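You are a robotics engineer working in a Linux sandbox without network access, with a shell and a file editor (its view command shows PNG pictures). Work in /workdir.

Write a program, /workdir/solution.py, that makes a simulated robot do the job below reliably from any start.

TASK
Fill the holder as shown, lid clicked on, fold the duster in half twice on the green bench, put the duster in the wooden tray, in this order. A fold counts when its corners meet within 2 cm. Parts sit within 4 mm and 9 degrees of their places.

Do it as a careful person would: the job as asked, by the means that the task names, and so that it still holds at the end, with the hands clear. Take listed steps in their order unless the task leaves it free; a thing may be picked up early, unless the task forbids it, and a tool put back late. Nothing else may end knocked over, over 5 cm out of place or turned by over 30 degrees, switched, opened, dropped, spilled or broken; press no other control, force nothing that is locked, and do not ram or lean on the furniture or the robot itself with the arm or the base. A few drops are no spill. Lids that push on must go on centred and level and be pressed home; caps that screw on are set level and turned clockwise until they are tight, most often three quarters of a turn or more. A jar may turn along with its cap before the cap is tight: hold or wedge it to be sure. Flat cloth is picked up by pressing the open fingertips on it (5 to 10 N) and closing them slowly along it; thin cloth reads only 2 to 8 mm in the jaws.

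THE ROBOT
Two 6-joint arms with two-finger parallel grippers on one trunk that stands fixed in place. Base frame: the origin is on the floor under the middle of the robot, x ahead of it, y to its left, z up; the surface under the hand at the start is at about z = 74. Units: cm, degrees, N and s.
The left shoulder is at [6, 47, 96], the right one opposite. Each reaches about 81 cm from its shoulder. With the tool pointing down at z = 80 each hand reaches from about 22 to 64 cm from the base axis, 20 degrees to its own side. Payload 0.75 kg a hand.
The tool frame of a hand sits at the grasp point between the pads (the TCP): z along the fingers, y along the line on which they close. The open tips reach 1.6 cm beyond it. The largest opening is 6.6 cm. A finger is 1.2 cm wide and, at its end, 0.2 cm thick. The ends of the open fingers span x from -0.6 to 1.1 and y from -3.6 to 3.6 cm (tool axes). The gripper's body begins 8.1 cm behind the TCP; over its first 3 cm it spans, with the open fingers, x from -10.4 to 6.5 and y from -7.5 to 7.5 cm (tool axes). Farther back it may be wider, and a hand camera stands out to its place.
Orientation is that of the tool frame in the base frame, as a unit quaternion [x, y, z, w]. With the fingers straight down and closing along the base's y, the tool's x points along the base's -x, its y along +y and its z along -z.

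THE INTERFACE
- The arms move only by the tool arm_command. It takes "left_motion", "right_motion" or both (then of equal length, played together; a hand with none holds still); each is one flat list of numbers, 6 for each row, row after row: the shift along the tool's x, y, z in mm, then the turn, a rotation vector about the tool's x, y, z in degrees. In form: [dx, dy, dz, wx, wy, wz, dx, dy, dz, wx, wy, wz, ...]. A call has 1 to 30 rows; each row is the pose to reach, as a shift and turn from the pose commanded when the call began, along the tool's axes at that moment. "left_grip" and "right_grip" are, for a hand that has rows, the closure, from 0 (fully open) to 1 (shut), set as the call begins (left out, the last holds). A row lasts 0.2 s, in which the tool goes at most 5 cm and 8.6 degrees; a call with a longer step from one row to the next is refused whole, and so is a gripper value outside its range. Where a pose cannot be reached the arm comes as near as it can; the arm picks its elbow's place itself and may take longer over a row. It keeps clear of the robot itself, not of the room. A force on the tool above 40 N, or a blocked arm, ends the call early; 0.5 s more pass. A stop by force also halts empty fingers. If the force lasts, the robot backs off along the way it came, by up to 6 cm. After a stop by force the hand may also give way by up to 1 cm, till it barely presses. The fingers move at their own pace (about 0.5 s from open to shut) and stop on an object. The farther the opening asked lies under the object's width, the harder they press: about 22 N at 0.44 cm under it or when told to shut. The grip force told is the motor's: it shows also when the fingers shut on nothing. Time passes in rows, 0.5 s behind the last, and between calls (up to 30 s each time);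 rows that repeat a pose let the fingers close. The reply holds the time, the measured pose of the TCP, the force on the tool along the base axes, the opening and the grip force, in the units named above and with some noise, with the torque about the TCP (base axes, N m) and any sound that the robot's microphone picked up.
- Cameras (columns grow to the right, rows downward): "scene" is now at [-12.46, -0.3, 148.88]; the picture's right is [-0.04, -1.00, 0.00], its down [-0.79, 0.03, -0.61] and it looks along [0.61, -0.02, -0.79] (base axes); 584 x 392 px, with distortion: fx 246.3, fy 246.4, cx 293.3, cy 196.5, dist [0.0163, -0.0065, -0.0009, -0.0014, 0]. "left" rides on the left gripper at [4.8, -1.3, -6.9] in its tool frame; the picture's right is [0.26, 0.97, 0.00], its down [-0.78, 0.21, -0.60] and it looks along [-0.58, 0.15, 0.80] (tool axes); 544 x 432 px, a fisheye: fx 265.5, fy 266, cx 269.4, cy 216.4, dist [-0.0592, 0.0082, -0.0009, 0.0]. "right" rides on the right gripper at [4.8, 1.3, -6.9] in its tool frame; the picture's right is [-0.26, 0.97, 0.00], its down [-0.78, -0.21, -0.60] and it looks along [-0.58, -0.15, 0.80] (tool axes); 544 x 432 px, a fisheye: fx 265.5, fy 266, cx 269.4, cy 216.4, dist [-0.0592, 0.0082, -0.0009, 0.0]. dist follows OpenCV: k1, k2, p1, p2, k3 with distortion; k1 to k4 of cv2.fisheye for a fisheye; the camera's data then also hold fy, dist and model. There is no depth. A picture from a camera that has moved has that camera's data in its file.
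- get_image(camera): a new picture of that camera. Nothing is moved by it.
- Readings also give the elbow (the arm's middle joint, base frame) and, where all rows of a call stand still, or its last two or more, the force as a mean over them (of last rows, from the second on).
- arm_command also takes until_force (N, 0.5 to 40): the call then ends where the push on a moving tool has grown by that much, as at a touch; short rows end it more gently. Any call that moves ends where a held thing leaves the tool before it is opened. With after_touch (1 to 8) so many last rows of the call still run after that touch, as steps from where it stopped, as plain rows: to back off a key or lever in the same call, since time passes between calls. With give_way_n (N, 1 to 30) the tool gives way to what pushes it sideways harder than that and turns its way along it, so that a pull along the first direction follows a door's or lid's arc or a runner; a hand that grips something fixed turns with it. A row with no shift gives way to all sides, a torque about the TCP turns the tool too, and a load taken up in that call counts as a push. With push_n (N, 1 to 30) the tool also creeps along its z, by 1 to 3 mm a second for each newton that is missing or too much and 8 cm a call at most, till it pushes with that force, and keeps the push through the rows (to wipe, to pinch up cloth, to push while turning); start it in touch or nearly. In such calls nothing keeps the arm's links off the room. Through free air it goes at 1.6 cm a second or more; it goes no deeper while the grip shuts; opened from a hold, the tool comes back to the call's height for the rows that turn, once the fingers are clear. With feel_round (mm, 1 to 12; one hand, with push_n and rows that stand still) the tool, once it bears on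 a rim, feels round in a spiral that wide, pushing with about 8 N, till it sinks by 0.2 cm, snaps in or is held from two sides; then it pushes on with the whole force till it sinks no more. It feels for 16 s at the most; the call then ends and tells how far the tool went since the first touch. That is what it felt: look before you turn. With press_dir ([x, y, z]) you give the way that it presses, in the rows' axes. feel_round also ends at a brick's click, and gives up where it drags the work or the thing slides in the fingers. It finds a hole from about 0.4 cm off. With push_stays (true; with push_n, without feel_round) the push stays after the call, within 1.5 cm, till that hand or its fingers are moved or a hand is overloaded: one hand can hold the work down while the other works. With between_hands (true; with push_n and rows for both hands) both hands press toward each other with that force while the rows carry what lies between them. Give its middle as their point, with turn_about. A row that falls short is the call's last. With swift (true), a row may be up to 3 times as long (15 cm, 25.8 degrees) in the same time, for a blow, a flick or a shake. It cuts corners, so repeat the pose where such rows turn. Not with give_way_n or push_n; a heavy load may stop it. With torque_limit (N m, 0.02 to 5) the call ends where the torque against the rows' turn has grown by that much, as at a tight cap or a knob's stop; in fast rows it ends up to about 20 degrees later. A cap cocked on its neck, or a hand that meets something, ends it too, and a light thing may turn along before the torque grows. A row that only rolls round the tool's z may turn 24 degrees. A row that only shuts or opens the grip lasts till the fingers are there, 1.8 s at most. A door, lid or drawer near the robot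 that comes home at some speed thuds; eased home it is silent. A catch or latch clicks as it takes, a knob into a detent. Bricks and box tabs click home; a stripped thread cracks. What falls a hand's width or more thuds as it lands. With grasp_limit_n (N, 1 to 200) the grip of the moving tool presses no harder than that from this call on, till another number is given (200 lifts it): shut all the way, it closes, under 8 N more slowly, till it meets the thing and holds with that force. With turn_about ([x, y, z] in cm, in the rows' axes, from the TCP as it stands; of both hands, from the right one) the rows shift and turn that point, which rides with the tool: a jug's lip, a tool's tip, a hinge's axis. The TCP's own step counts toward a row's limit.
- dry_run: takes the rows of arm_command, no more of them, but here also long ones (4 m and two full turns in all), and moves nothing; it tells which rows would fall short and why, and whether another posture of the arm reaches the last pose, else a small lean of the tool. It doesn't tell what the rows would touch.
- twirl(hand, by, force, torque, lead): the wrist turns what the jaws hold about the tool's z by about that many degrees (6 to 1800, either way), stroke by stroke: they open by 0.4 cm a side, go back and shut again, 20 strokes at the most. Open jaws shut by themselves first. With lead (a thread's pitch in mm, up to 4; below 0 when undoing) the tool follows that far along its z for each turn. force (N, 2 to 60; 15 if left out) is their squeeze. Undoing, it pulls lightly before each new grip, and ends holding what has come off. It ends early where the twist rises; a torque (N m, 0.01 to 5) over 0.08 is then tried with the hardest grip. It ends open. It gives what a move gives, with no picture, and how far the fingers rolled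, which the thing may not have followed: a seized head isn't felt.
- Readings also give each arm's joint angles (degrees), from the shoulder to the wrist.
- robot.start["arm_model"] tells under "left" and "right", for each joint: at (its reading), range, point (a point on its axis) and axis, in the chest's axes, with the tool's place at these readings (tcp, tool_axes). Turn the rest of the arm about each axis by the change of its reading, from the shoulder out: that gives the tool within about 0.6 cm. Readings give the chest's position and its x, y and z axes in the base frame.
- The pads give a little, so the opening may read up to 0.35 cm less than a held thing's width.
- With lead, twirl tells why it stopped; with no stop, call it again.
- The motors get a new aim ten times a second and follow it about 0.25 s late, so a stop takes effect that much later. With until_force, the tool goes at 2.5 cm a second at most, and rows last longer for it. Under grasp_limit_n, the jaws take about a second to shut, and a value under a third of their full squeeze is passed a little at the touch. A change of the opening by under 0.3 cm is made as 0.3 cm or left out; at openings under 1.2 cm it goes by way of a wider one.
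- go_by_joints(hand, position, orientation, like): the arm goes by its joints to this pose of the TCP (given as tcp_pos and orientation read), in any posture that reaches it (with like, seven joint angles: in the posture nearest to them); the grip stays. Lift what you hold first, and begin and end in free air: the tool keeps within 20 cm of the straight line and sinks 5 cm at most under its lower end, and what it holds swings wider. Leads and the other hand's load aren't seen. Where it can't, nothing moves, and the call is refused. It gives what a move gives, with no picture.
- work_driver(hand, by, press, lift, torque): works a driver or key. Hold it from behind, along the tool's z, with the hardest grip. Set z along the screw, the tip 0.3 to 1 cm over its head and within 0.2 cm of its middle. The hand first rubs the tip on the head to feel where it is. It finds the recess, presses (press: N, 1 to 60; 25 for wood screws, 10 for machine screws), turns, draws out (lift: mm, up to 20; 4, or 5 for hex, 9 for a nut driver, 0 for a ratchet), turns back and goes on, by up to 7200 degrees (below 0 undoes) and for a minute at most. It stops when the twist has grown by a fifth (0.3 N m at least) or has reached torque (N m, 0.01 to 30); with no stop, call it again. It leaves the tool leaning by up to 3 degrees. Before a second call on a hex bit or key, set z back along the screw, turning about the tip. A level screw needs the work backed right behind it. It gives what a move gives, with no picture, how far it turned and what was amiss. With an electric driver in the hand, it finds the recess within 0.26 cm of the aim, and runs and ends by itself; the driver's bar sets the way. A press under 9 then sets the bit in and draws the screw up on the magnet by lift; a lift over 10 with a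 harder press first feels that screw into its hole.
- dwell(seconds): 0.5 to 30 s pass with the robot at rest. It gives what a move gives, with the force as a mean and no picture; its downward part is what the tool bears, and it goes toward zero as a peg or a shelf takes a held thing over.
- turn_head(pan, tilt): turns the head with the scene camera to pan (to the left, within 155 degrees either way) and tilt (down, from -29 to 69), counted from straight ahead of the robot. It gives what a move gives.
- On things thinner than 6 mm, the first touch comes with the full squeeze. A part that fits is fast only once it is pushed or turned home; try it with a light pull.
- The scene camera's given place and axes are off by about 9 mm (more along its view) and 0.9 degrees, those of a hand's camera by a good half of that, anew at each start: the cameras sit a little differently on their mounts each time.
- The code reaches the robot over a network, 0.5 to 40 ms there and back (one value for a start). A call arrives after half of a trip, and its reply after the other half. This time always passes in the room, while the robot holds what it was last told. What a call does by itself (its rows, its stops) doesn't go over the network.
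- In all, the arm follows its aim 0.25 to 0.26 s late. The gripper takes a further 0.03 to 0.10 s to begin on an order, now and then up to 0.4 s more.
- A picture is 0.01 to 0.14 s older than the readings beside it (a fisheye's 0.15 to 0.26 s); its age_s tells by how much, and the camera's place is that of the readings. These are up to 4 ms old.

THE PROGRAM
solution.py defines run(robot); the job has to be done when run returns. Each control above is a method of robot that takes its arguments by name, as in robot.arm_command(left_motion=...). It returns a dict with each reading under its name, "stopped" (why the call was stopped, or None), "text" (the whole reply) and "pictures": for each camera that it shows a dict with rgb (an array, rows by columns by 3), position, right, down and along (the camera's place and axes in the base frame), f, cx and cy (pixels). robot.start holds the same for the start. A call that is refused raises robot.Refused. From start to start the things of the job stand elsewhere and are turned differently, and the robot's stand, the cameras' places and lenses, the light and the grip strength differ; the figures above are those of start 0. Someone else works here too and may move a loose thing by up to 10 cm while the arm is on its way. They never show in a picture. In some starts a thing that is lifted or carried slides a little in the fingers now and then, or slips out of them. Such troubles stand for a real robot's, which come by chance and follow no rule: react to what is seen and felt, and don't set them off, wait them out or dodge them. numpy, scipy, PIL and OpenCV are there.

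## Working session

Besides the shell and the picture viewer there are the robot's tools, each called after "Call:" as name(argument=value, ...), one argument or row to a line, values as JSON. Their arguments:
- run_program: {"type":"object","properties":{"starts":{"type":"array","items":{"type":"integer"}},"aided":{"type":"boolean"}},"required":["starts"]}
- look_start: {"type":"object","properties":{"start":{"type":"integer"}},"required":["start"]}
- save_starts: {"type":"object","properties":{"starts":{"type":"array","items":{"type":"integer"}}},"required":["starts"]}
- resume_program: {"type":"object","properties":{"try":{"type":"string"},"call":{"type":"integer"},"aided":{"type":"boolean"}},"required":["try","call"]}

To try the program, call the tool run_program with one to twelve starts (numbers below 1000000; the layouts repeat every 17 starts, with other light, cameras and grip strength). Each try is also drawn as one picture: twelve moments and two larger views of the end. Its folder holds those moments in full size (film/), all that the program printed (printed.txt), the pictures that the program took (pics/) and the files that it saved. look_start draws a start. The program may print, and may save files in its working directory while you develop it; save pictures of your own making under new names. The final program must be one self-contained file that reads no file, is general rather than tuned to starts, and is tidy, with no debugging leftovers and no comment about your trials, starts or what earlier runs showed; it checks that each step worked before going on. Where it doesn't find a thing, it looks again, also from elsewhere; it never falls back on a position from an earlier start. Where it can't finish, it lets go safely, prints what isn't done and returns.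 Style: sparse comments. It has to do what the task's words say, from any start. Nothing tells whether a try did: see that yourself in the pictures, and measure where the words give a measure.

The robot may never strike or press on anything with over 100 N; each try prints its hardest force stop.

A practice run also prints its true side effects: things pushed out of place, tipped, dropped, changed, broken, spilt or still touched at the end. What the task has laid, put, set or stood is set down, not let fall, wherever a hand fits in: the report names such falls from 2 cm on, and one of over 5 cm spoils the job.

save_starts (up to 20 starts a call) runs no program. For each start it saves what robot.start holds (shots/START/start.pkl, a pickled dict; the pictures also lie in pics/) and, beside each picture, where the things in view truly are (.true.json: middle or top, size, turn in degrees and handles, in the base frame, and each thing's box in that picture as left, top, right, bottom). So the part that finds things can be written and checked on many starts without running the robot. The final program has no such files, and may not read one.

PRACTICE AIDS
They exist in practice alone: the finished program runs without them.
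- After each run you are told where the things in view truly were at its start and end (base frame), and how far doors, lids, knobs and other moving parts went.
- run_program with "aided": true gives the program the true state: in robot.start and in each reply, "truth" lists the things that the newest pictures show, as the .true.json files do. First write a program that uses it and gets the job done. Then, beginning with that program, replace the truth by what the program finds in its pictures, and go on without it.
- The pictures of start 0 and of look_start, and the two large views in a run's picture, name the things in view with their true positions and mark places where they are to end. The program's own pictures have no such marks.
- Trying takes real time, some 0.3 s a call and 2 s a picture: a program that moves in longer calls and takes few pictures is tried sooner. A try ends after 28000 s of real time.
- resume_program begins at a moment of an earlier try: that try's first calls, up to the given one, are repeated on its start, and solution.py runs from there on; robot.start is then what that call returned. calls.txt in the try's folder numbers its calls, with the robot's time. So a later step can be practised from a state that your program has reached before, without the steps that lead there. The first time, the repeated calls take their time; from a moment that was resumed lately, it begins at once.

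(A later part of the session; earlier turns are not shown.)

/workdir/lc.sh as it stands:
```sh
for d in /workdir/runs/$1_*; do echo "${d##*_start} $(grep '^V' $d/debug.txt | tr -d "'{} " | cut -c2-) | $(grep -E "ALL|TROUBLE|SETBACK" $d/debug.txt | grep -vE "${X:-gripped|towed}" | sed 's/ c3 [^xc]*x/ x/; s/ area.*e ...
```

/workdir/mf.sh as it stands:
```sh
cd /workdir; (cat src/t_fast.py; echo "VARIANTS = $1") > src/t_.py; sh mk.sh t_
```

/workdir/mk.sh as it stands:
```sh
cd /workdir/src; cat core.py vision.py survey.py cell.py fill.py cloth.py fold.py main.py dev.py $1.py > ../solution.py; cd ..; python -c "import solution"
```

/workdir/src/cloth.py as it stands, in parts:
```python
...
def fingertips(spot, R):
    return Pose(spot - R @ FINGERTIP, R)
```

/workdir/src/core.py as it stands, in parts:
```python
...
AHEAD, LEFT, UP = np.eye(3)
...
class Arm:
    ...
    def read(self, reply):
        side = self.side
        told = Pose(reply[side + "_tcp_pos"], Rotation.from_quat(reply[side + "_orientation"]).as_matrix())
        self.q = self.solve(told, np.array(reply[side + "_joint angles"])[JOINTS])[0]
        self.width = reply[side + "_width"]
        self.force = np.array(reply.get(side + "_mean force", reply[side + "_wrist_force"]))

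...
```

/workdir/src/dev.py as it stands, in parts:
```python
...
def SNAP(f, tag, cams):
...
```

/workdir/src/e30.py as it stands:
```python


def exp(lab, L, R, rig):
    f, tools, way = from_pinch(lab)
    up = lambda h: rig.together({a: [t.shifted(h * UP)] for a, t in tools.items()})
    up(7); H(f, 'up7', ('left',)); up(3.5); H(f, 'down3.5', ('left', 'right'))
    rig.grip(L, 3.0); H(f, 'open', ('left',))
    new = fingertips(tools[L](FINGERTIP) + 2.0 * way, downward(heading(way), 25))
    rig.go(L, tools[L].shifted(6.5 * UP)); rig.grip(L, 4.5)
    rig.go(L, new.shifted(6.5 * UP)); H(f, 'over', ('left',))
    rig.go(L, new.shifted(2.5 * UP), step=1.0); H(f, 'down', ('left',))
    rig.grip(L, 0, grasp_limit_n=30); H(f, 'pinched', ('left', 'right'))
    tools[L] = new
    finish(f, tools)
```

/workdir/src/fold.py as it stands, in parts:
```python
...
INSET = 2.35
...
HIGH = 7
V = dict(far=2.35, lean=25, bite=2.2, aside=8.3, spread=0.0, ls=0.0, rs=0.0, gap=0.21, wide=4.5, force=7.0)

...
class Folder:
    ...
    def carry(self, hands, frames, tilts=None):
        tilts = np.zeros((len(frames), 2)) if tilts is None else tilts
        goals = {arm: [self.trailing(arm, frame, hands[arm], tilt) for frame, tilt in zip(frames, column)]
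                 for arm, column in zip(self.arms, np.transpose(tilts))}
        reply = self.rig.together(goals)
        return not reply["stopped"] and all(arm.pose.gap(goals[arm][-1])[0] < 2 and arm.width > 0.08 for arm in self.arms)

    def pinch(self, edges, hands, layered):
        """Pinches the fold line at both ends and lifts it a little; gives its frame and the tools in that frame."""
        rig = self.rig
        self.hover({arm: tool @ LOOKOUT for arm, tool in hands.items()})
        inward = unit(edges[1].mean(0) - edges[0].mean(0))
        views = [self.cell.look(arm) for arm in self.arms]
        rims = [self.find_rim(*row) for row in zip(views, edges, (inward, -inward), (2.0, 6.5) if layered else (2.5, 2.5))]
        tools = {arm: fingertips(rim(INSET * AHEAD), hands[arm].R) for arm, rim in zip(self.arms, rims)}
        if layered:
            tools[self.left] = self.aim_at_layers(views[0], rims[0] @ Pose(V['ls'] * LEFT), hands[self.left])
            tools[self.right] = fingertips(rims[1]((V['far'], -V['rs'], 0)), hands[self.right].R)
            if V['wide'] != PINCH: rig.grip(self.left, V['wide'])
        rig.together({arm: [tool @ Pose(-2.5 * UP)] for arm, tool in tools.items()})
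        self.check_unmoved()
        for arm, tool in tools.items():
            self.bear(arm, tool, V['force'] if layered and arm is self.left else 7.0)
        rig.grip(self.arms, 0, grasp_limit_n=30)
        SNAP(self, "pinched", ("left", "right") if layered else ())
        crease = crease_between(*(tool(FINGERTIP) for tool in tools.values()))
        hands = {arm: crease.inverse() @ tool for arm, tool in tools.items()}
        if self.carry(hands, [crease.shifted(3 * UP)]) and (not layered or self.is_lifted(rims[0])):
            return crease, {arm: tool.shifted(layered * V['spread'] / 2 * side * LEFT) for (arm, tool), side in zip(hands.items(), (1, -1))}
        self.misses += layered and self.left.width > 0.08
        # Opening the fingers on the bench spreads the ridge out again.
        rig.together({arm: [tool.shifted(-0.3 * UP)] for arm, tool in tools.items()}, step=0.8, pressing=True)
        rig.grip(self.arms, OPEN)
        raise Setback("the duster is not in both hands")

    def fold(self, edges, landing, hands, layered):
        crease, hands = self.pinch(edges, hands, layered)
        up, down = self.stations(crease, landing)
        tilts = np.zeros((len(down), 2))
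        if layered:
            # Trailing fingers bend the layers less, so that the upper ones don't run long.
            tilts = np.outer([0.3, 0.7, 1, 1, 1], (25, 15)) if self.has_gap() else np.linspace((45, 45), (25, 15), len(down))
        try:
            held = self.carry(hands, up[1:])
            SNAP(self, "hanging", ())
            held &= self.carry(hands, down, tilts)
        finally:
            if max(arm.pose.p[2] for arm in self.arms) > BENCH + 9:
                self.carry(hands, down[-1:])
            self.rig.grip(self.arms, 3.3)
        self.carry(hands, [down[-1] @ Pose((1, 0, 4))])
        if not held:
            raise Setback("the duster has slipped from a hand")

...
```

```bash
cd /workdir; cat src/cloth.py src/main.py src/dev.py src/t_fast.py src/t_all.py src/x7.py; cat mx.sh
```

```text
# ---------------------------------------------------------------- the duster

FINGERTIP = np.array([0.3, 0.0, TIP])
HEEL = np.array([0.78, 0.0, TIP])
STIFFNESS = 700.0
YELLOWNESS = np.float32([-0.6, 1, 0])


class Outline:
    """The duster's border as one view shows it, taken as lying at the height z."""

    def __init__(self, view, others, z=BENCH + 0.15):
        spacing = 0.125 if view.arm else 0.25
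        xs, ys = np.arange(12, 90, spacing), np.arange(-76, 42, spacing)
        grid = np.dstack([*np.meshgrid(xs, ys), np.full((len(ys), len(xs)), z)])
        pixels = view.project(grid)
        seen = sample(view.free & (1 - covered(view, others)), pixels, cv2.INTER_NEAREST)
        yellow = seen * sample(view.tones @ YELLOWNESS, pixels)
        sure = (yellow > 0.27) & (sample(view.likeness("yellow"), pixels) > 0.5)
        mask = (yellow > 0.15) | (yellow > 0.07) & (sample(view.likeness("sheen"), pixels) > 0.5)
        mask = cv2.morphologyEx(mask.astype(np.uint8), cv2.MORPH_OPEN, np.ones((3, 3), np.uint8))
        count, labels = cv2.connectedComponents(mask)
        votes = np.bincount(labels[sure & (mask > 0)], minlength=count)
        if votes.max() * spacing ** 2 < 15:
            raise Setback("the duster is not to be seen")
        mask = (votes > (0.05 if view.arm else 0.99) * votes.max())[labels].astype(np.uint8)
        contours = cv2.findContours(mask, cv2.RETR_EXTERNAL, cv2.CHAIN_APPROX_NONE)[0]
        columns, rows = np.vstack(contours)[:, 0].T
        self.points = grid[rows, columns] * (1, 1, 0) + BENCH * UP
        self.clear = cv2.erode(seen, np.ones((7, 7), np.uint8))[rows, columns] > 0
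        self.area = sum(cv2.contourArea(contour) for contour in contours) * spacing ** 2
        centre, _, angle = cv2.minAreaRect(self.points[:, :2].astype(np.float32))
        local = standing(*centre, wrap(angle, 90)).inverse()(self.points)
        # Near left, near right, far right, far left.
        self.corners = self.points[[np.argmax(local @ (x, y, 0)) for x, y in ((-1, 1), (-1, -1), (1, -1), (1, 1))]]

    def box(self):
        """The corners, squared up along the far edge; that is a fold line, and straight."""
        a, b = self.corners[2:]
        frame = standing(*(a + b)[:2] / 2, heading(b - a) - 90)
        xs, ys, _ = frame.inverse()(self.points).T
        near = (np.abs(xs) < 2) & (np.abs(ys) < 0.35 * np.linalg.norm(b - a))
        frame = frame @ Pose(R=turn([0, 0, -np.degrees(np.polyfit(ys[near], xs[near], 1)[0])]))
        xs, ys, _ = frame.inverse()(self.corners).T
        return frame(np.c_[(xs + xs[[1, 0, 3, 2]]) / 2, (ys + ys[::-1]) / 2, np.zeros(4)])

    def lies_within(self, other):
        """Whether all that shows of the duster lies inside the other outline."""
        hull = cv2.convexHull(other.points[:, :2].astype(np.float32))
        return np.mean([cv2.pointPolygonTest(hull, (x, y), True) < -1.0 for x, y, _ in self.points[::3]]) < 0.03

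    def crossing(self, origin, way, width=1.5):
        """Where a ray from a point inside leaves the border for good; None where that is hidden."""
        rays = self.points - origin
        along = rays @ way
        near = (np.abs(np.cross(rays, way)[:, 2]) < width) & (along > 0)
        if near.any():
            near &= self.clear & (along > along[near].max() - 1.5)
        return origin + way * np.median(along[near]) if near.sum() > 3 else None


def layer_edges(view, frame, places):
    """How far along the frame's x the lower and the upper layer begin, at these places along its y."""
    step = 0.05
    xs, ys = np.arange(-1.5, 3.5, step), np.arange(-4, 4.01, 0.1)
    pixels = view.project(frame(np.dstack([*np.meshgrid(xs, ys), np.full((len(ys), len(xs)), 0.1)])))
    yellow = sample(view.tones @ YELLOWNESS, pixels)
    lower = xs[np.argmax(yellow > 0.5 * np.median(yellow[:, -20:]), 1)]
    lower = np.polyval(np.polyfit(ys, lower, 4), ys)
    # The upper layer's edge shows as a thin dark line.
    light = np.log(sample(view.lens["rgb"][..., :2].astype(np.float32).sum(2), pixels) + 20)
    dark = np.minimum(np.roll(light, 4, 1), np.roll(light, -4, 1)) - light
    dark[(xs < lower[:, None] + 0.3) | (xs > xs[-5])] = 0
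    lines = [x + slope * ys for x in xs[20:-15] for slope in np.arange(-0.14, 0.15, 0.02)]
    scores = [dark[np.arange(len(ys)), np.clip(np.searchsorted(xs, line), 0, len(xs) - 1)].mean() for line in lines]
    upper = lines[np.argmax(scores)] if max(scores) > 0.022 else lower
    return np.interp(places, ys, lower), np.interp(places, ys, upper)


def bench_edge(view):
    """How far ahead the bench begins."""
    xs, ys = np.arange(12, 45, 0.25), np.arange(-20, 16)
    green = sample(view.likeness("green yellow"), view.project(np.dstack([*np.meshgrid(xs, ys), np.full((len(ys), len(xs)), BENCH)])))
    return xs[np.argmax(np.cumsum((0.5 - green).mean(0)))]


def fingertips(spot, R):
    return Pose(spot - R @ FINGERTIP, R)


# ---------------------------------------------------------------- the job

# Where a hand looks from: x, y and z from the landmark, yaw and lean.
RIGHT_AT_TRAY = [(-4, 0, 26, 0, -10), (-4, 10, 22, -40, 0), (-4, -10, 22, 40, 0), (0, 4, 20, -90, 0), (-16, 0, 16, 0, 15), (-4, 18, 16, -80, 20)]
RIGHT_AT_HOLDER = [(-8, -24, 16, 80, 25), (-16, -20, 18, 50, 25)]
LEFT_AT_HOLDER = OVERVIEW + [(-2, -4, 17, 80, 0), (-4, 4, 17, -60, 0)]
LEFT_AT_TRAY = [(-8, 30, 18, -80, 25)]


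def prepare(cell):
    rig = cell.rig
    cell.take_stock()
    cell.calibrate(rig.right, (cell.tray, RIGHT_AT_TRAY), (cell.holder, RIGHT_AT_HOLDER))
    cell.park(rig.right)
    return cell.calibrate(rig.left, (cell.holder, LEFT_AT_HOLDER), (cell.tray, LEFT_AT_TRAY))[:len(LEFT_AT_HOLDER)]


# ---- development only
import pickle, time
STATE = ''
np.set_printoptions(precision=2, suppress=True, linewidth=200)


class Spy:
    def __init__(self, robot):
        self._r = robot; self.start = robot.start; self.Refused = robot.Refused
        self.state = None; self.log = []; self.truth = {}; self.n = 0; self.note(robot.start)

    def note(self, r):
        for t in r.get("truth") or []:
            self.truth[t["name"] + ("_top" if "top" in t else "")] = t

    def __getattr__(self, name):
        def f(**kw):
            r = getattr(self._r, name)(**kw); self.n += 1
            self.note(r)
            self.log.append((name, kw, {k: v for k, v in r.items() if k != "text"}))
            extra = {k: v for k, v in r.items() if v is not None and not k.startswith(("stops so far", "stopped in", "left_", "right_", "chest", "head", "left j", "right j")) and k not in ("t", "text", "truth", "pictures", "taken")}
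            if extra: print("   #%d" % self.n, str(extra).replace("the force on the tool changed by as much as was asked", "touch").split("; the commanded")[0].replace("{'stopped': ", ""), extra.get("heard", ""))
            return r
        return f

    def save(self):
        pickle.dump(dict(start=self.start, log=self.log, state=self.state), open("log.pkl", "wb"))


import builtins
def print(*a, **k):
    with open("debug.txt", "a") as f: builtins.print(*[round(float(x), 2) if isinstance(x, (float, np.floating)) else x for x in a], file=f)
    if a and str(a[0]).startswith(("TROUBLE", "Not done", "Done")): builtins.print(*a)


NAMES = {'tin': 'polish tin', 'lid': 'red lid', 'bottle': 'lemon oil bottle', 'brush': 'round wax brush', 'pale stick': 'pale filler stick', 'dark stick': 'dark filler stick'}


def DEV(f, part):
    T = f.cell.robot.truth
    if NAMES[part.name] not in T or "green bench_top" not in T: return "#%d" % f.cell.robot.n
    t = T[NAMES[part.name]]; b = T["green bench_top"]["top"]
    x, y, _ = Holder.sockets.get(part.name, Holder.sockets["tin"])
    return "#%d true %s tilt %s" % (f.cell.robot.n, np.array(t["centre"]) - [b[0] - 10 + x, b[1] + 34 + y, 74 + part.height / 2], t.get("tilt"))


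def dump_state(cell, name="state.pkl"):
    P = lambda p: None if p is None else (p.p, p.R)
    r = cell.rig.call("dwell", seconds=0.5)
    pickle.dump(dict(start=cell.robot.state["start"] if cell.robot.state else cell.robot.start, t=r["t"], key=r["left_tcp_pos"] + r["right_tcp_pos"], n=cell.robot.n, x=cell.survey.x,
                     arms=[(a.offsets, P(a.eye), a.lag) for a in cell.rig.arms],
                     bodies=[P(b.pose) for b in (cell.holder, cell.tray, cell.leaflet, *cell.parts)]), open(name, "wb"))
    print("state", name, cell.robot.n)


def load_state(spy, S=None):
    import glob
    now = spy.start
    if S is None and STATE: S = pickle.load(open("/workdir/states/%s.pkl" % STATE, "rb"))
    if S is None:
        all = [pickle.load(open(f, "rb")) for f in glob.glob("/workdir/states/*.pkl")]
        S = min(all, key=lambda S: abs(S["t"] - now["t"]) + np.abs(np.array(S["key"]) - (now["left_tcp_pos"] + now["right_tcp_pos"])).sum())
    spy.start = S["start"]; spy.state = S
    cell = Cell(spy)
    cell.survey = Survey(cell.rig.arms); cell.survey.x = S["x"]
    for a, (o, e, lag) in zip(cell.rig.arms, S["arms"]):
        a.offsets, a.eye, a.lag = o, Pose(*e), lag
        a.read(now)
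    for b, p in zip((cell.holder, cell.tray, cell.leaflet, *cell.parts), S["bodies"]):
        b.pose = p and Pose(*p)
    spy.start = now
    return cell


def SNAP(f, tag, cams):
    spy = f.cell.robot
    if "duster" not in spy.truth: return print(spy.n, tag, 'w', f.left.width, f.right.width)
    if not tag.startswith("outline"):
        for c in cams or ("scene",): spy.get_image(camera=c)
    d = spy.truth["duster"]; C = np.array(d["own_corners"]); D = np.linalg.norm(C[:, None] - C, axis=2); Q = C - C[3]
    S = lambda v: ' '.join('%.1f' % a for a in v).replace('-0.0', '0').replace('0.0', '0')
    w = ('w', f.left.width, f.right.width) if tag[:3] in 'pin han gri' else ()
    if D.max() > 20:
        return print(spy.n, tag, 'c3', S(C[3][:2]), 'c0', S(Q[0, :2]), 'c1-2', S((C[1] - C[2])[:2]), 'c2', S(Q[2, :2]), *w)
    if tag != 'hanging': Q = Q @ turn([0, 0, 0 if C[3, 1] > -8 else heading(C.mean(0) - d['centre']) - 135])
    print(spy.n, tag, 'c3', S(C[3][:2]), 'x', S(Q[:3, 0]), 'y', S(Q[:3, 1]), *(('z', S(Q[:3, 2])) if np.abs(Q[:, 2]).max() > 0.45 else ()), 'ALL %.1f' % D.max(), *w)


def DESC(hands):
    return [(round(heading(-t.R[:, 0])), round(np.degrees(np.arcsin(-t.R[2, 0])))) for t in hands.values()]


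def run(robot):
    import glob
    spy = Spy(robot); t0 = time.time()
    try:
        key = lambda s: np.r_[s["left_tcp_pos"], s["right_tcp_pos"], s["pictures"]["scene"]["position"], s["pictures"]["scene"]["f"]]
        all = {int(f.split('/')[-1][:-4]): pickle.load(open(f, "rb")) for f in glob.glob("/workdir/cal/*.pkl")}
        n = min(all, key=lambda n: np.abs(key(all[n]["start"]) - key(robot.start)).sum())
        S = all[n]; S["bodies"][3:] = [None] * 6
        cell = load_state(spy, S)
        for arm in cell.rig.arms: arm.lag = np.zeros(6)
        for starts, v in VARIANTS:
            if n in starts: V.update(v); print("V", v)
        cell.park(*cell.rig.arms)
        f = Folder(cell)
        f.fold_twice()
        if V.get('stow', 1): f.stow()
    except Trouble as e:
        print("TROUBLE", e)
    finally:
        print('time', time.time() - t0)
        spy.save()


def run(robot):
    spy = Spy(robot); t0 = time.time()
    try:
        cell = Cell(spy)
        views = prepare(cell)
        try: Filler(cell).fill(views)
        except Trouble as e: print("TROUBLE", e)
        cell.park(cell.rig.left)
        dump_state(cell, 'filled.pkl'); print('time', time.time() - t0)
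        f = Folder(cell)
        f.fold_twice()
        dump_state(cell, 'f2.pkl')
        f.stow()
    except Trouble as e:
        print("TROUBLE", e)
    finally:
        print('time', time.time() - t0)
        spy.save()

def truth(f):
    d = f.cell.robot.truth['duster']; return np.array(d['own_corners']), np.array(d['centre'])

def tug(f, at=(3.3, -3.3), yaw=-45, wide=4.0, force=7.0, lift=0.8, move=None, arm='left', lean=0):
    cell, rig = f.cell, f.rig; arm = getattr(f, arm)
    C, mid = truth(f)
    miss = (C[[0, 2, 3]].max(0) / 2 + C[[0, 2, 3]].min(0) / 2 - C[1]) * (1, 1, 0) if move is None else np.r_[move, 0]
    spot = C[1] * (1, 1, 0) + np.r_[at, BENCH + 0.3]
    tool = fingertips(spot, downward(yaw, lean))
    rig.grip(arm, wide)
    cell.travel(arm, tool @ LOOKOUT, floor=82); SNAP(f, 'look %s' % miss, (arm.side,))
    f.bear(arm, tool, force)
    rig.grip(arm, 0, grasp_limit_n=30); SNAP(f, 'pinched %s' % arm.width, (arm.side,))
    rig.go(arm, tool.shifted(lift * UP), step=0.5)
    rig.go(arm, tool.shifted(lift * UP + miss), tool.shifted(miss - 0.2 * UP), step=0.5, pressing=True); SNAP(f, 'moved', (arm.side,))
    rig.grip(arm, wide + 0.5)
    rig.go(arm, arm.pose.shifted(3 * UP), tool @ LOOKOUT); SNAP(f, 'off', (arm.side,))

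def exp(f):
    f.survey()
    for a in ARGS: tug(f, **a)
cd /workdir/src; cat core.py vision.py survey.py cell.py fill.py cloth.py fold.py main.py dev.py x.py $1.py | sed "s/^STATE = ''/STATE = '$2'/" > ../solution.py; cd ..; python -c "import solution"
```

```bash
cd /workdir; sh lc.sh 101; sh lc.sh 100; ls cal; cat src/x.py src/x6.py
```

```text
13 ls:0.15,rs:0.3,wide:5.5,stow:0 | H x 0.1 -2.2 -0.5 y 0.8 0 -1.4 z 0.5 1.3 0 ALL 2.6 w 0.2|x 0.7 1.0 -0.1 y 2.1 1.1 0.1 ALL 2.2|
14 ls:0.15,rs:0.3,wide:5.5,stow:0 | H x 0.1 -2.4 -1.6 y 0.7 -0.4 -1.1 z 0.6 1.1 0 ALL 2.8 w 0.17|x 0.9 0.7 -0.1 y 1.4 0.8 0.3 ALL 1.7|
3 ls:0.15,rs:0.3,wide:5.5,stow:0 | H x 0.2 -2.0 -2.0 y 0.7 -1.0 -1.0 z 0.3 0.7 -0.1 ALL 2.8 w 0.16|x 1.0 0.3 -0.5 y 1.5 0.6 0.2 ALL 2.0|
37 ls:0.15,rs:0.3,wide:6.5,stow:0 | H x 0.5 -1.9 -1.9 y 0.4 -0.4 -0.6 z 0 0.6 0 ALL 2.6 w 0.16|x 0.6 0.3 -0.5 y 1.2 1.0 0.4 ALL 1.4|
4 ls:0.15,rs:0.3,wide:6.5,stow:0 | H x 0.7 -2.1 -0.9 y -1.5 -2.5 -0.3 z -1.4 -1.0 -0.2 ALL 3.4 w 0.19|x -1.5 -1.6 -0.6 y -1.8 -1.1 0.8 ALL 2.8|
42 ls:0.15,rs:0.3,wide:5.5,stow:0 | H x 0.1 -2.0 -2.0 y 0.6 -1.2 -1.0 z 0.2 0.5 0.1 ALL 2.8 w 0.18|x 0.2 0.2 -0.2 y 1.0 -0.4 -0.3 ALL 1.4|
47 ls:0.15,rs:0.3,wide:6.5,stow:0 | H x 0.1 -1.5 -0.8 y 0.1 -2.3 -1.6 z -0.3 -0.6 -0.7 ALL 2.9 w 0.16|x -0.2 -1.0 -0.7 y 0.6 -1.8 -1.2 ALL 2.5|
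8 ls:0.15,rs:0.3,wide:6.5,stow:0 | H x 0.9 -0.9 -1.1 y -0.6 -2.8 -4.0 z -1.3 -1.4 -3.2 ALL 5.2 w 0.17|x -1.2 -2.0 -3.5 y -0.4 -1.3 -2.4 ALL 4.2|
12 ls:0.2,rs:0.5,wide:3.7,stow:1 |  SETBACK the duster is not in both hands| SETBACK the duster is not in both hands|H x -1.4 -1.8 -2.7 y 5.1 5.5 -4.4 z 2.6 2.6 -1.3 ALL 10.7 w 0.3|x 3.6 2.6 0.8 y 6.7 6.2 -5.3 ALL 12.3|x 5.3 1.1 -3.5 y 5.2 3.6 -4.3 z -0.1 -0.1 3.7 ALL 13.5|TROUBLE the folded duster lies where the hand can't draw it into the tray|
13 ls:0.25,rs:0.5,stow:1 |  SETBACK the duster is not in both hands|H x 0.2 -1.1 -1.3 y 0.3 -2.7 -4.4 z -0.9 -2.4 -3.8 ALL 6.0 w 0.17|x -1.8 -2.7 -4.1 y 0.3 -2.2 -3.4 ALL 5.3|x -1.7 -2.7 -4.1 y 0.3 -2.3 -3.8 ALL 5.6|
14 ls:0.25,rs:0.5,stow:1 | H x 0.4 -1.6 -0.8 y 0.5 -0.9 -1.2 z 0.3 0.6 0 ALL 2.5 w 0.17|x 0.7 0.4 -0.1 y 1.2 -0.1 -0.5 ALL 1.9| SETBACK the duster's corner is not to be seen|x 0.7 0.4 -0.1 y 1.2 -0.1 -0.5 ALL 1.9| SETBACK the duster's corner is not to be seen|x 0.7 0.4 -0.1 y 1.2 -0.1 -0.5 ALL 1.9|TROUBLE the duster does not lie inside the tray|
3 ls:0.25,rs:0.5,stow:1 | H x 1.3 -1.2 1.3 y 0.1 4.2 3.8 z 0.8 2.6 0.8 ALL 5.1 w 0.16|x 1.8 2.0 0.4 y 1.1 4.8 4.7 ALL 5.2|x 1.7 2.1 -0.1 y 2.0 4.7 4.6 ALL 5.2|
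34 ls:0.2,rs:0.5,wide:3.7,stow:1 | H x 0.1 -2.0 -0.1 y -4.9 -3.6 -1.0 z -0.6 -0.5 -0.2 ALL 4.9 w 0.16|x -0.3 -1.6 -0.4 y -3.4 -1.4 1.2 ALL 4.6|x -0.5 -0.1 0.3 y -2.5 -1.5 0.8 ALL 3.4|
37 ls:0.2,rs:0.5,wide:3.7,stow:1 | H x 0 -2.4 -1.3 y -1.3 -1.3 -1.0 z -0.8 0.2 -0.2 ALL 2.7 w 0.16|x 0 -0.8 -0.6 y 0.5 -0.2 -0.1 ALL 1.1|x -0.1 0.2 0.1 y 0.6 -0.3 -0.3 ALL 1.1|
38 ls:0.25,rs:0.5,stow:1 | H x 0.3 -2.4 -2.0 y 0.6 -1.0 -1.4 z 0.5 0.7 -0.1 ALL 3.1 w 0.19|x 0.7 0.6 -0.1 y 1.1 0.4 0 ALL 1.4|x 0.7 1.1 -0.1 y 1.2 -0.1 -0.5 ALL 1.9|
4 ls:0.2,rs:0.5,wide:3.7,stow:1 | H x 3.6 -3.4 0.6 y -6.5 -0.1 2.1 z -1.1 0.7 -0.1 ALL 9.7 w 0.16|x 2.5 -0.1 -0.1 y -5.8 0.7 3.5 ALL 9.7|x 3.9 2.6 -0.3 y -2.5 1.6 2.9 z -2.8 -2.7 -0.9 ALL 7.1| SETBACK the duster's corner is not to be seen|x 3.9 2.6 -0.3 y -2.5 1.6 2.9 z -2.8 -2.7 -0.9 ALL 7.1|TROUBLE the duster does not lie inside the tray|
42 ls:0.25,rs:0.5,stow:1 | H x 1.6 -2.9 -2.9 y 1.1 -1.7 -2.2 z -0.4 -0.6 -1.6 ALL 5.7 w 0.21|x -0.1 -1.4 -2.0 y 1.5 -0.1 -0.5 ALL 2.8|x -0.2 0.4 -1.1 y 1.6 -0.2 -0.6 ALL 2.5|
47 ls:0.2,rs:0.5,wide:3.7,stow:1 | H x 1.4 -3.4 -2.3 y -1.4 -1.0 0.1 z -0.7 0.7 1.4 ALL 5.0 w 0.2|x -0.9 -0.1 -0.2 y -1.3 -0.9 -1.0 ALL 1.6|x -0.6 1.8 -0.2 y -1.0 -0.7 -0.9 ALL 2.5|
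8 ls:0.2,rs:0.5,wide:3.7,stow:1 | H x 0.6 -3.5 -2.1 y -2.8 -1.1 -1.2 z -1.2 0.6 -0.1 ALL 4.8 w 0.17|x -1.2 0.1 -0.4 y -2.4 0.1 0 ALL 2.8|x -1.1 0.4 0 y -2.0 -0.2 -0.3 ALL 2.4|
9 ls:0.25,rs:0.5,stow:1 | H x 0.1 -2.4 -0.3 y 0.3 1.7 -0.5 z 0 3.0 0 ALL 4.3 w 0.18|x 0.1 2.6 0.1 y 0.4 2.3 0.8 ALL 3.5| SETBACK the right hand can't reach [45.3 -7.6 76.6]|x 0.1 2.6 0.1 y 0.4 2.3 0.8 ALL 3.5| SETBACK the right hand can't reach [45.2 -7.6 76.6]|x 0.1 2.6 0.1 y 0.4 2.3 0.8 ALL 3.5|TROUBLE the duster does not lie inside the tray|
0.pkl
12.pkl
13.pkl
14.pkl
2.pkl
3.pkl
34.pkl
35.pkl
36.pkl
37.pkl
38.pkl
4.pkl
41.pkl
42.pkl
44.pkl
47.pkl
7.pkl
8.pkl
9.pkl


def run(robot):
    spy = Spy(robot); t0 = time.time()
    try:
        cell = load_state(spy)
        f = Folder(cell); f.side = 34.3
        exp(f)
    except Trouble as e:
        print("TROUBLE", e)
    finally:
        spy.save()

def exp(f):
    V.update(ARGS); f.survey(); f.fold_second(f.outline.box()); f.withdraw(); f.survey()
```

```bash
cd /workdir; grep -n -i -E "band|heel|lower" src/fold_049.py src/fold_067.py src/fold_083.py src/e2[0-9].py src/e30.py src/x[1-5].py | cut -c1-200 | head -40; grep -h -E "band|^V" runs/101_*/debug.txt runs/100_*/debug.txt | tr '\n' ' ' | sed 's/V /\nV /g' | cut -c1-200
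```

```text
src/fold_049.py:149:            slack = DEAD_BAND * np.clip(lever / 8, -1, 1)
src/fold_049.py:279:        # At the open edge only the lower layer, which juts out, is pinched; the upper one rides on it.
src/fold_067.py:8:HEEL_LEANS, HEEL_DEPTH = (15, 20, 25), 0.35
src/fold_067.py:33:        self.heeled, self.horn = None, -1
src/fold_067.py:66:    def plan_hands(self, spots, frames, heeled=None):
src/fold_067.py:68:        ways = [itertools.product(HEEL_LEANS, [yaw]) if arm is heeled else itertools.product(SLANTS, (yaw, -yaw))
src/fold_067.py:81:    def plan_fold(self, spots, landing, heeled=None):
src/fold_067.py:82:        return self.plan_hands(spots, self.stations(crease_between(*spots), landing), heeled)
src/fold_067.py:88:            heeled = self.arms[::-horn][0]
src/fold_067.py:89:            if not self.plan_hands(spots[::-horn], [crease_between(*spots[::-horn])], heeled):
src/fold_067.py:93:                    hands = self.plan_fold(spots[::-horn], landing, heeled)
src/fold_067.py:159:            slack = DEAD_BAND * np.clip(lever / 8, -1, 1)
src/fold_067.py:187:        if arm is not self.heeled:
src/fold_067.py:189:        # At the open edge only the lower layer, which juts out, is pinched; the upper one rides on it.
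src/fold_067.py:191:        lower, upper = layer_edges(view, frame, (-PINCH / 2, PINCH / 2))
src/fold_067.py:192:        depths = np.maximum(upper - HEEL_DEPTH, lower + 0.3)
src/fold_067.py:193:        print("  band", lower, upper - lower)
src/fold_067.py:195:        return Pose(frame(depths.mean() * AHEAD) - R @ HEEL, R)
src/fold_067.py:238:        if self.heeled: self.cell.look(self.heeled)
src/fold_067.py:250:        if self.heeled: self.cell.look(self.heeled)
src/fold_067.py:284:        self.heeled = self.arms[::-self.horn][0]
src/fold_083.py:180:        """The tool with its heel on the lower layer, which juts out, and its toe on the upper one."""
src/fold_083.py:181:        lower, upper = layer_edges(view, rim, (-PINCH / 2, PINCH / 2))
src/fold_083.py:182:        depths = np.maximum(upper - 0.33 - 0.15 * self.misses, lower + 0.3)
src/fold_083.py:183:        print("  band", lower, upper - lower)
src/fold_083.py:185:        return Pose(rim(depths.mean() * AHEAD) - R @ HEEL, R)
src/fold_083.py:209:            slack = DEAD_BAND * np.clip(lever / 8, -1, 1)

V {'ls': 0.15, 'rs': 0.3, 'wide': 5.5, 'stow': 0}   band [0.18 0.14] [1.24 1.54] 
V {'ls': 0.15, 'rs': 0.3, 'wide': 5.5, 'stow': 0}   band [0.17 0.14] [1.24 1.54] 
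V {'ls': 0.15, 'rs': 0.3, 'wide': 5.5, 'stow': 0}   band [0.12 0.14] [1.04 1.29] 
V {'ls': 0.15, 'rs': 0.3, 'wide': 6.5, 'stow': 0}   band [0.14 0.07] [0.87 1.22] 
V {'ls': 0.15, 'rs': 0.3, 'wide': 6.5, 'stow': 0}   band [0.14 0.05] [1.37 1.64] 
V {'ls': 0.15, 'rs': 0.3, 'wide': 5.5, 'stow': 0}   band [0.12 0.18] [1.05 1.35] 
V {'ls': 0.15, 'rs': 0.3, 'wide': 6.5, 'stow': 0}   band [0.24 0.21] [1.18 1.48] 
V {'ls': 0.15, 'rs': 0.3, 'wide': 6.5, 'stow': 0}   band [0.12 0.17] [1.24 1.47] 
V {'ls': 0.2, 'rs': 0.5, 'wide': 3.7, 'stow': 1}   band [0.13 0.11] [0.93 1.22]   band [-0.27  0.29] [0. 0.]   band [-0.07  2.07] [0. 0.] 
V {'ls': 0.25, 'rs': 0.5, 'stow': 1}   band [0.21 0.23] [1.25 1.41]   band [ 0.2 -0.3] [0. 0.] 
V {'ls': 0.25, 'rs': 0.5, 'stow': 1}   band [0.2  0.19] [1.31 1.6 ] 
V {'ls': 0.25, 'rs': 0.5, 'stow': 1}   band [0.08 0.13] [1.03 1.25] 
V {'ls': 0.2, 'rs': 0.5, 'wide': 3.7, 'stow': 1}   band [0.19 0.19] [1.33 1.6 ] 
V {'ls': 0.2, 'rs': 0.5, 'wide': 3.7, 'stow': 1}   band [0.13 0.1 ] [0.74 1.13] 
V {'ls': 0.25, 'rs': 0.5, 'stow': 1}   band [0.13 0.09] [1.23 1.54] 
V {'ls': 0.2, 'rs': 0.5, 'wide': 3.7, 'stow': 1}   band [0.14 0.11] [1.17 1.48] 
V {'ls': 0.25, 'rs': 0.5, 'stow': 1}   band [0.12 0.15] [1.19 1.43] 
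V {'ls': 0.2, 'rs': 0.5, 'wide': 3.7, 'stow': 1}   band [0.17 0.12] [1.2  1.51] 
V {'ls': 0.2, 'rs': 0.5, 'wide': 3.7, 'stow': 1}   band [0.15 0.17] [1.21 1.47] 
V {'ls': 0.25, 'rs': 0.5, 'stow': 1}   band [0.1  0.14] [1.22 1.44] 
```

```bash
cd /workdir; cat t55.py; python t55.py 101_13 101_14 101_42 101_8; ls -la pics/a.png
```

```text
import cv2, numpy as np, pickle, sys, re
# rows: look, pinched, lifted (left camera) for fold 2
o=[]
for r in sys.argv[1:]:
    a,b=r.split('_'); d='runs/%s_start%s'%(a,b)
    T=open(d+'/debug.txt').read().split('\n')
    n=[int(l.split()[0]) for l in T if ' pinched ' in l][1]
    res=[l for l in T if 'outline' in l and 'ALL' in l]
    L=pickle.load(open(d+'/log.pkl','rb'))['log']
    ks=[k for k in range(len(L)) if 'left' in L[k][2].get('pictures',{})]
    i=max(j for j,k in enumerate(ks) if k<n)
    for k in ks[i-1:i+2]:
        im=np.ascontiguousarray(L[k][2]['pictures']['left']['rgb'][90:330,30:510,::-1])
        im=np.clip(255*(im/255.)**0.6,0,255).astype(np.uint8)
        cv2.putText(im,r+' '+(re.sub('.* x ','',res[0]) if res else ''),(3,14),0,.42,(255,0,0),1); o.append(im)
cv2.imwrite('pics/a.png',np.vstack([np.hstack(o[i:i+3]) for i in range(0,len(o),3)]))
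-rw-r--r-- 1 agent agent 1863434 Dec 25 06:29 pics/a.png
```

View /workdir/pics/a.png

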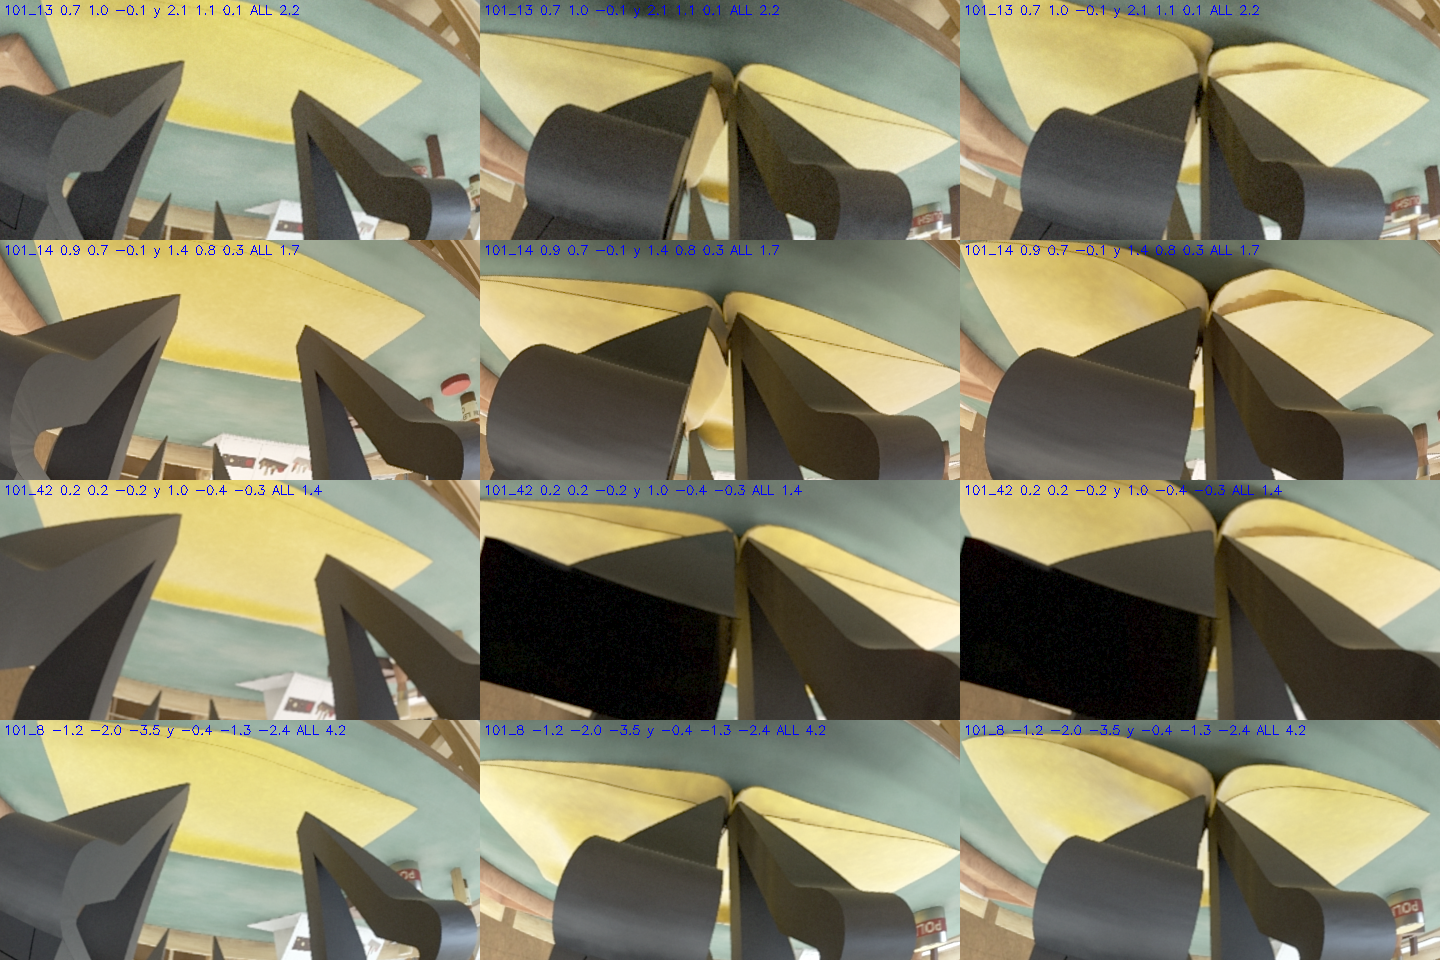

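```bash
cd /workdir; python - <<'E'
s=open('src/fold.py').read()
s=s.replace("V = dict(far=2.35, lean=25, bite=2.2, aside=8.3, spread=0.0, ls=0.0, rs=0.0, gap=0.21, wide=4.5, force=7.0)","V = dict(far=2.35, lean=25, bite=2.2, aside=8.3, spread=0.0, ls=0.15, rs=0.3, gap=0.21, wide=5.5, force=7.0, t1=0, s1=0.0)")
s=s.replace("""        tools = {arm: fingertips(rim(INSET * AHEAD), hands[arm].R) for arm, rim in zip(self.arms, rims)}
""","""        tools = {arm: fingertips(rim((INSET, side * V['s1'], 0)), hands[arm].R) for arm, rim, side in zip(self.arms, rims, (-1, 1))}
""")
s=s.replace("        tilts = np.zeros((len(down), 2))\n        if layered:","        tilts = np.outer([0.3, 0.7, 1, 1, 1], (V['t1'], V['t1']))\n        if layered:")
s=s.replace("""            held &= self.carry(hands, down, tilts)
""","""            held &= self.carry(hands, down, tilts)
            SNAP(self, "laid", ())
""")
open('src/fold.py','w').write(s)
E
cat > lc.sh <<'E'
for d in /workdir/runs/$1_*; do echo "${d##*_start} $(grep '^V' $d/debug.txt | tr -d "'{} " | cut -c2-) | $(grep -E "outline.*c1-2" $d/debug.txt | sed -n 2p | sed 's/.* c0 /c0 /; s/ c2 .*//') | $(grep -E "ALL|TROUBLE|SETBACK" $d/debug.txt | grep -vE "${X:-gripped|towed|hanging}" | sed 's/ c3 [^xc]*x/ x/; s/ area.*ext [0-9.]* [0-9.]*//; s/ w [0-9.]* / w /; s/^[0-9]* //; s/outline //; s/hanging/H/' | cut -c1-80 | tr '\n' '|')"; done
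E
sh mf.sh "[((13,14,4,8), dict(t1=30,stow=0)), ((9,3,47,38), dict(s1=0.45,stow=0)), ((42,37,12,41), dict(s1=0.3,t1=20,stow=0))]"
```

```text
(no output)
```

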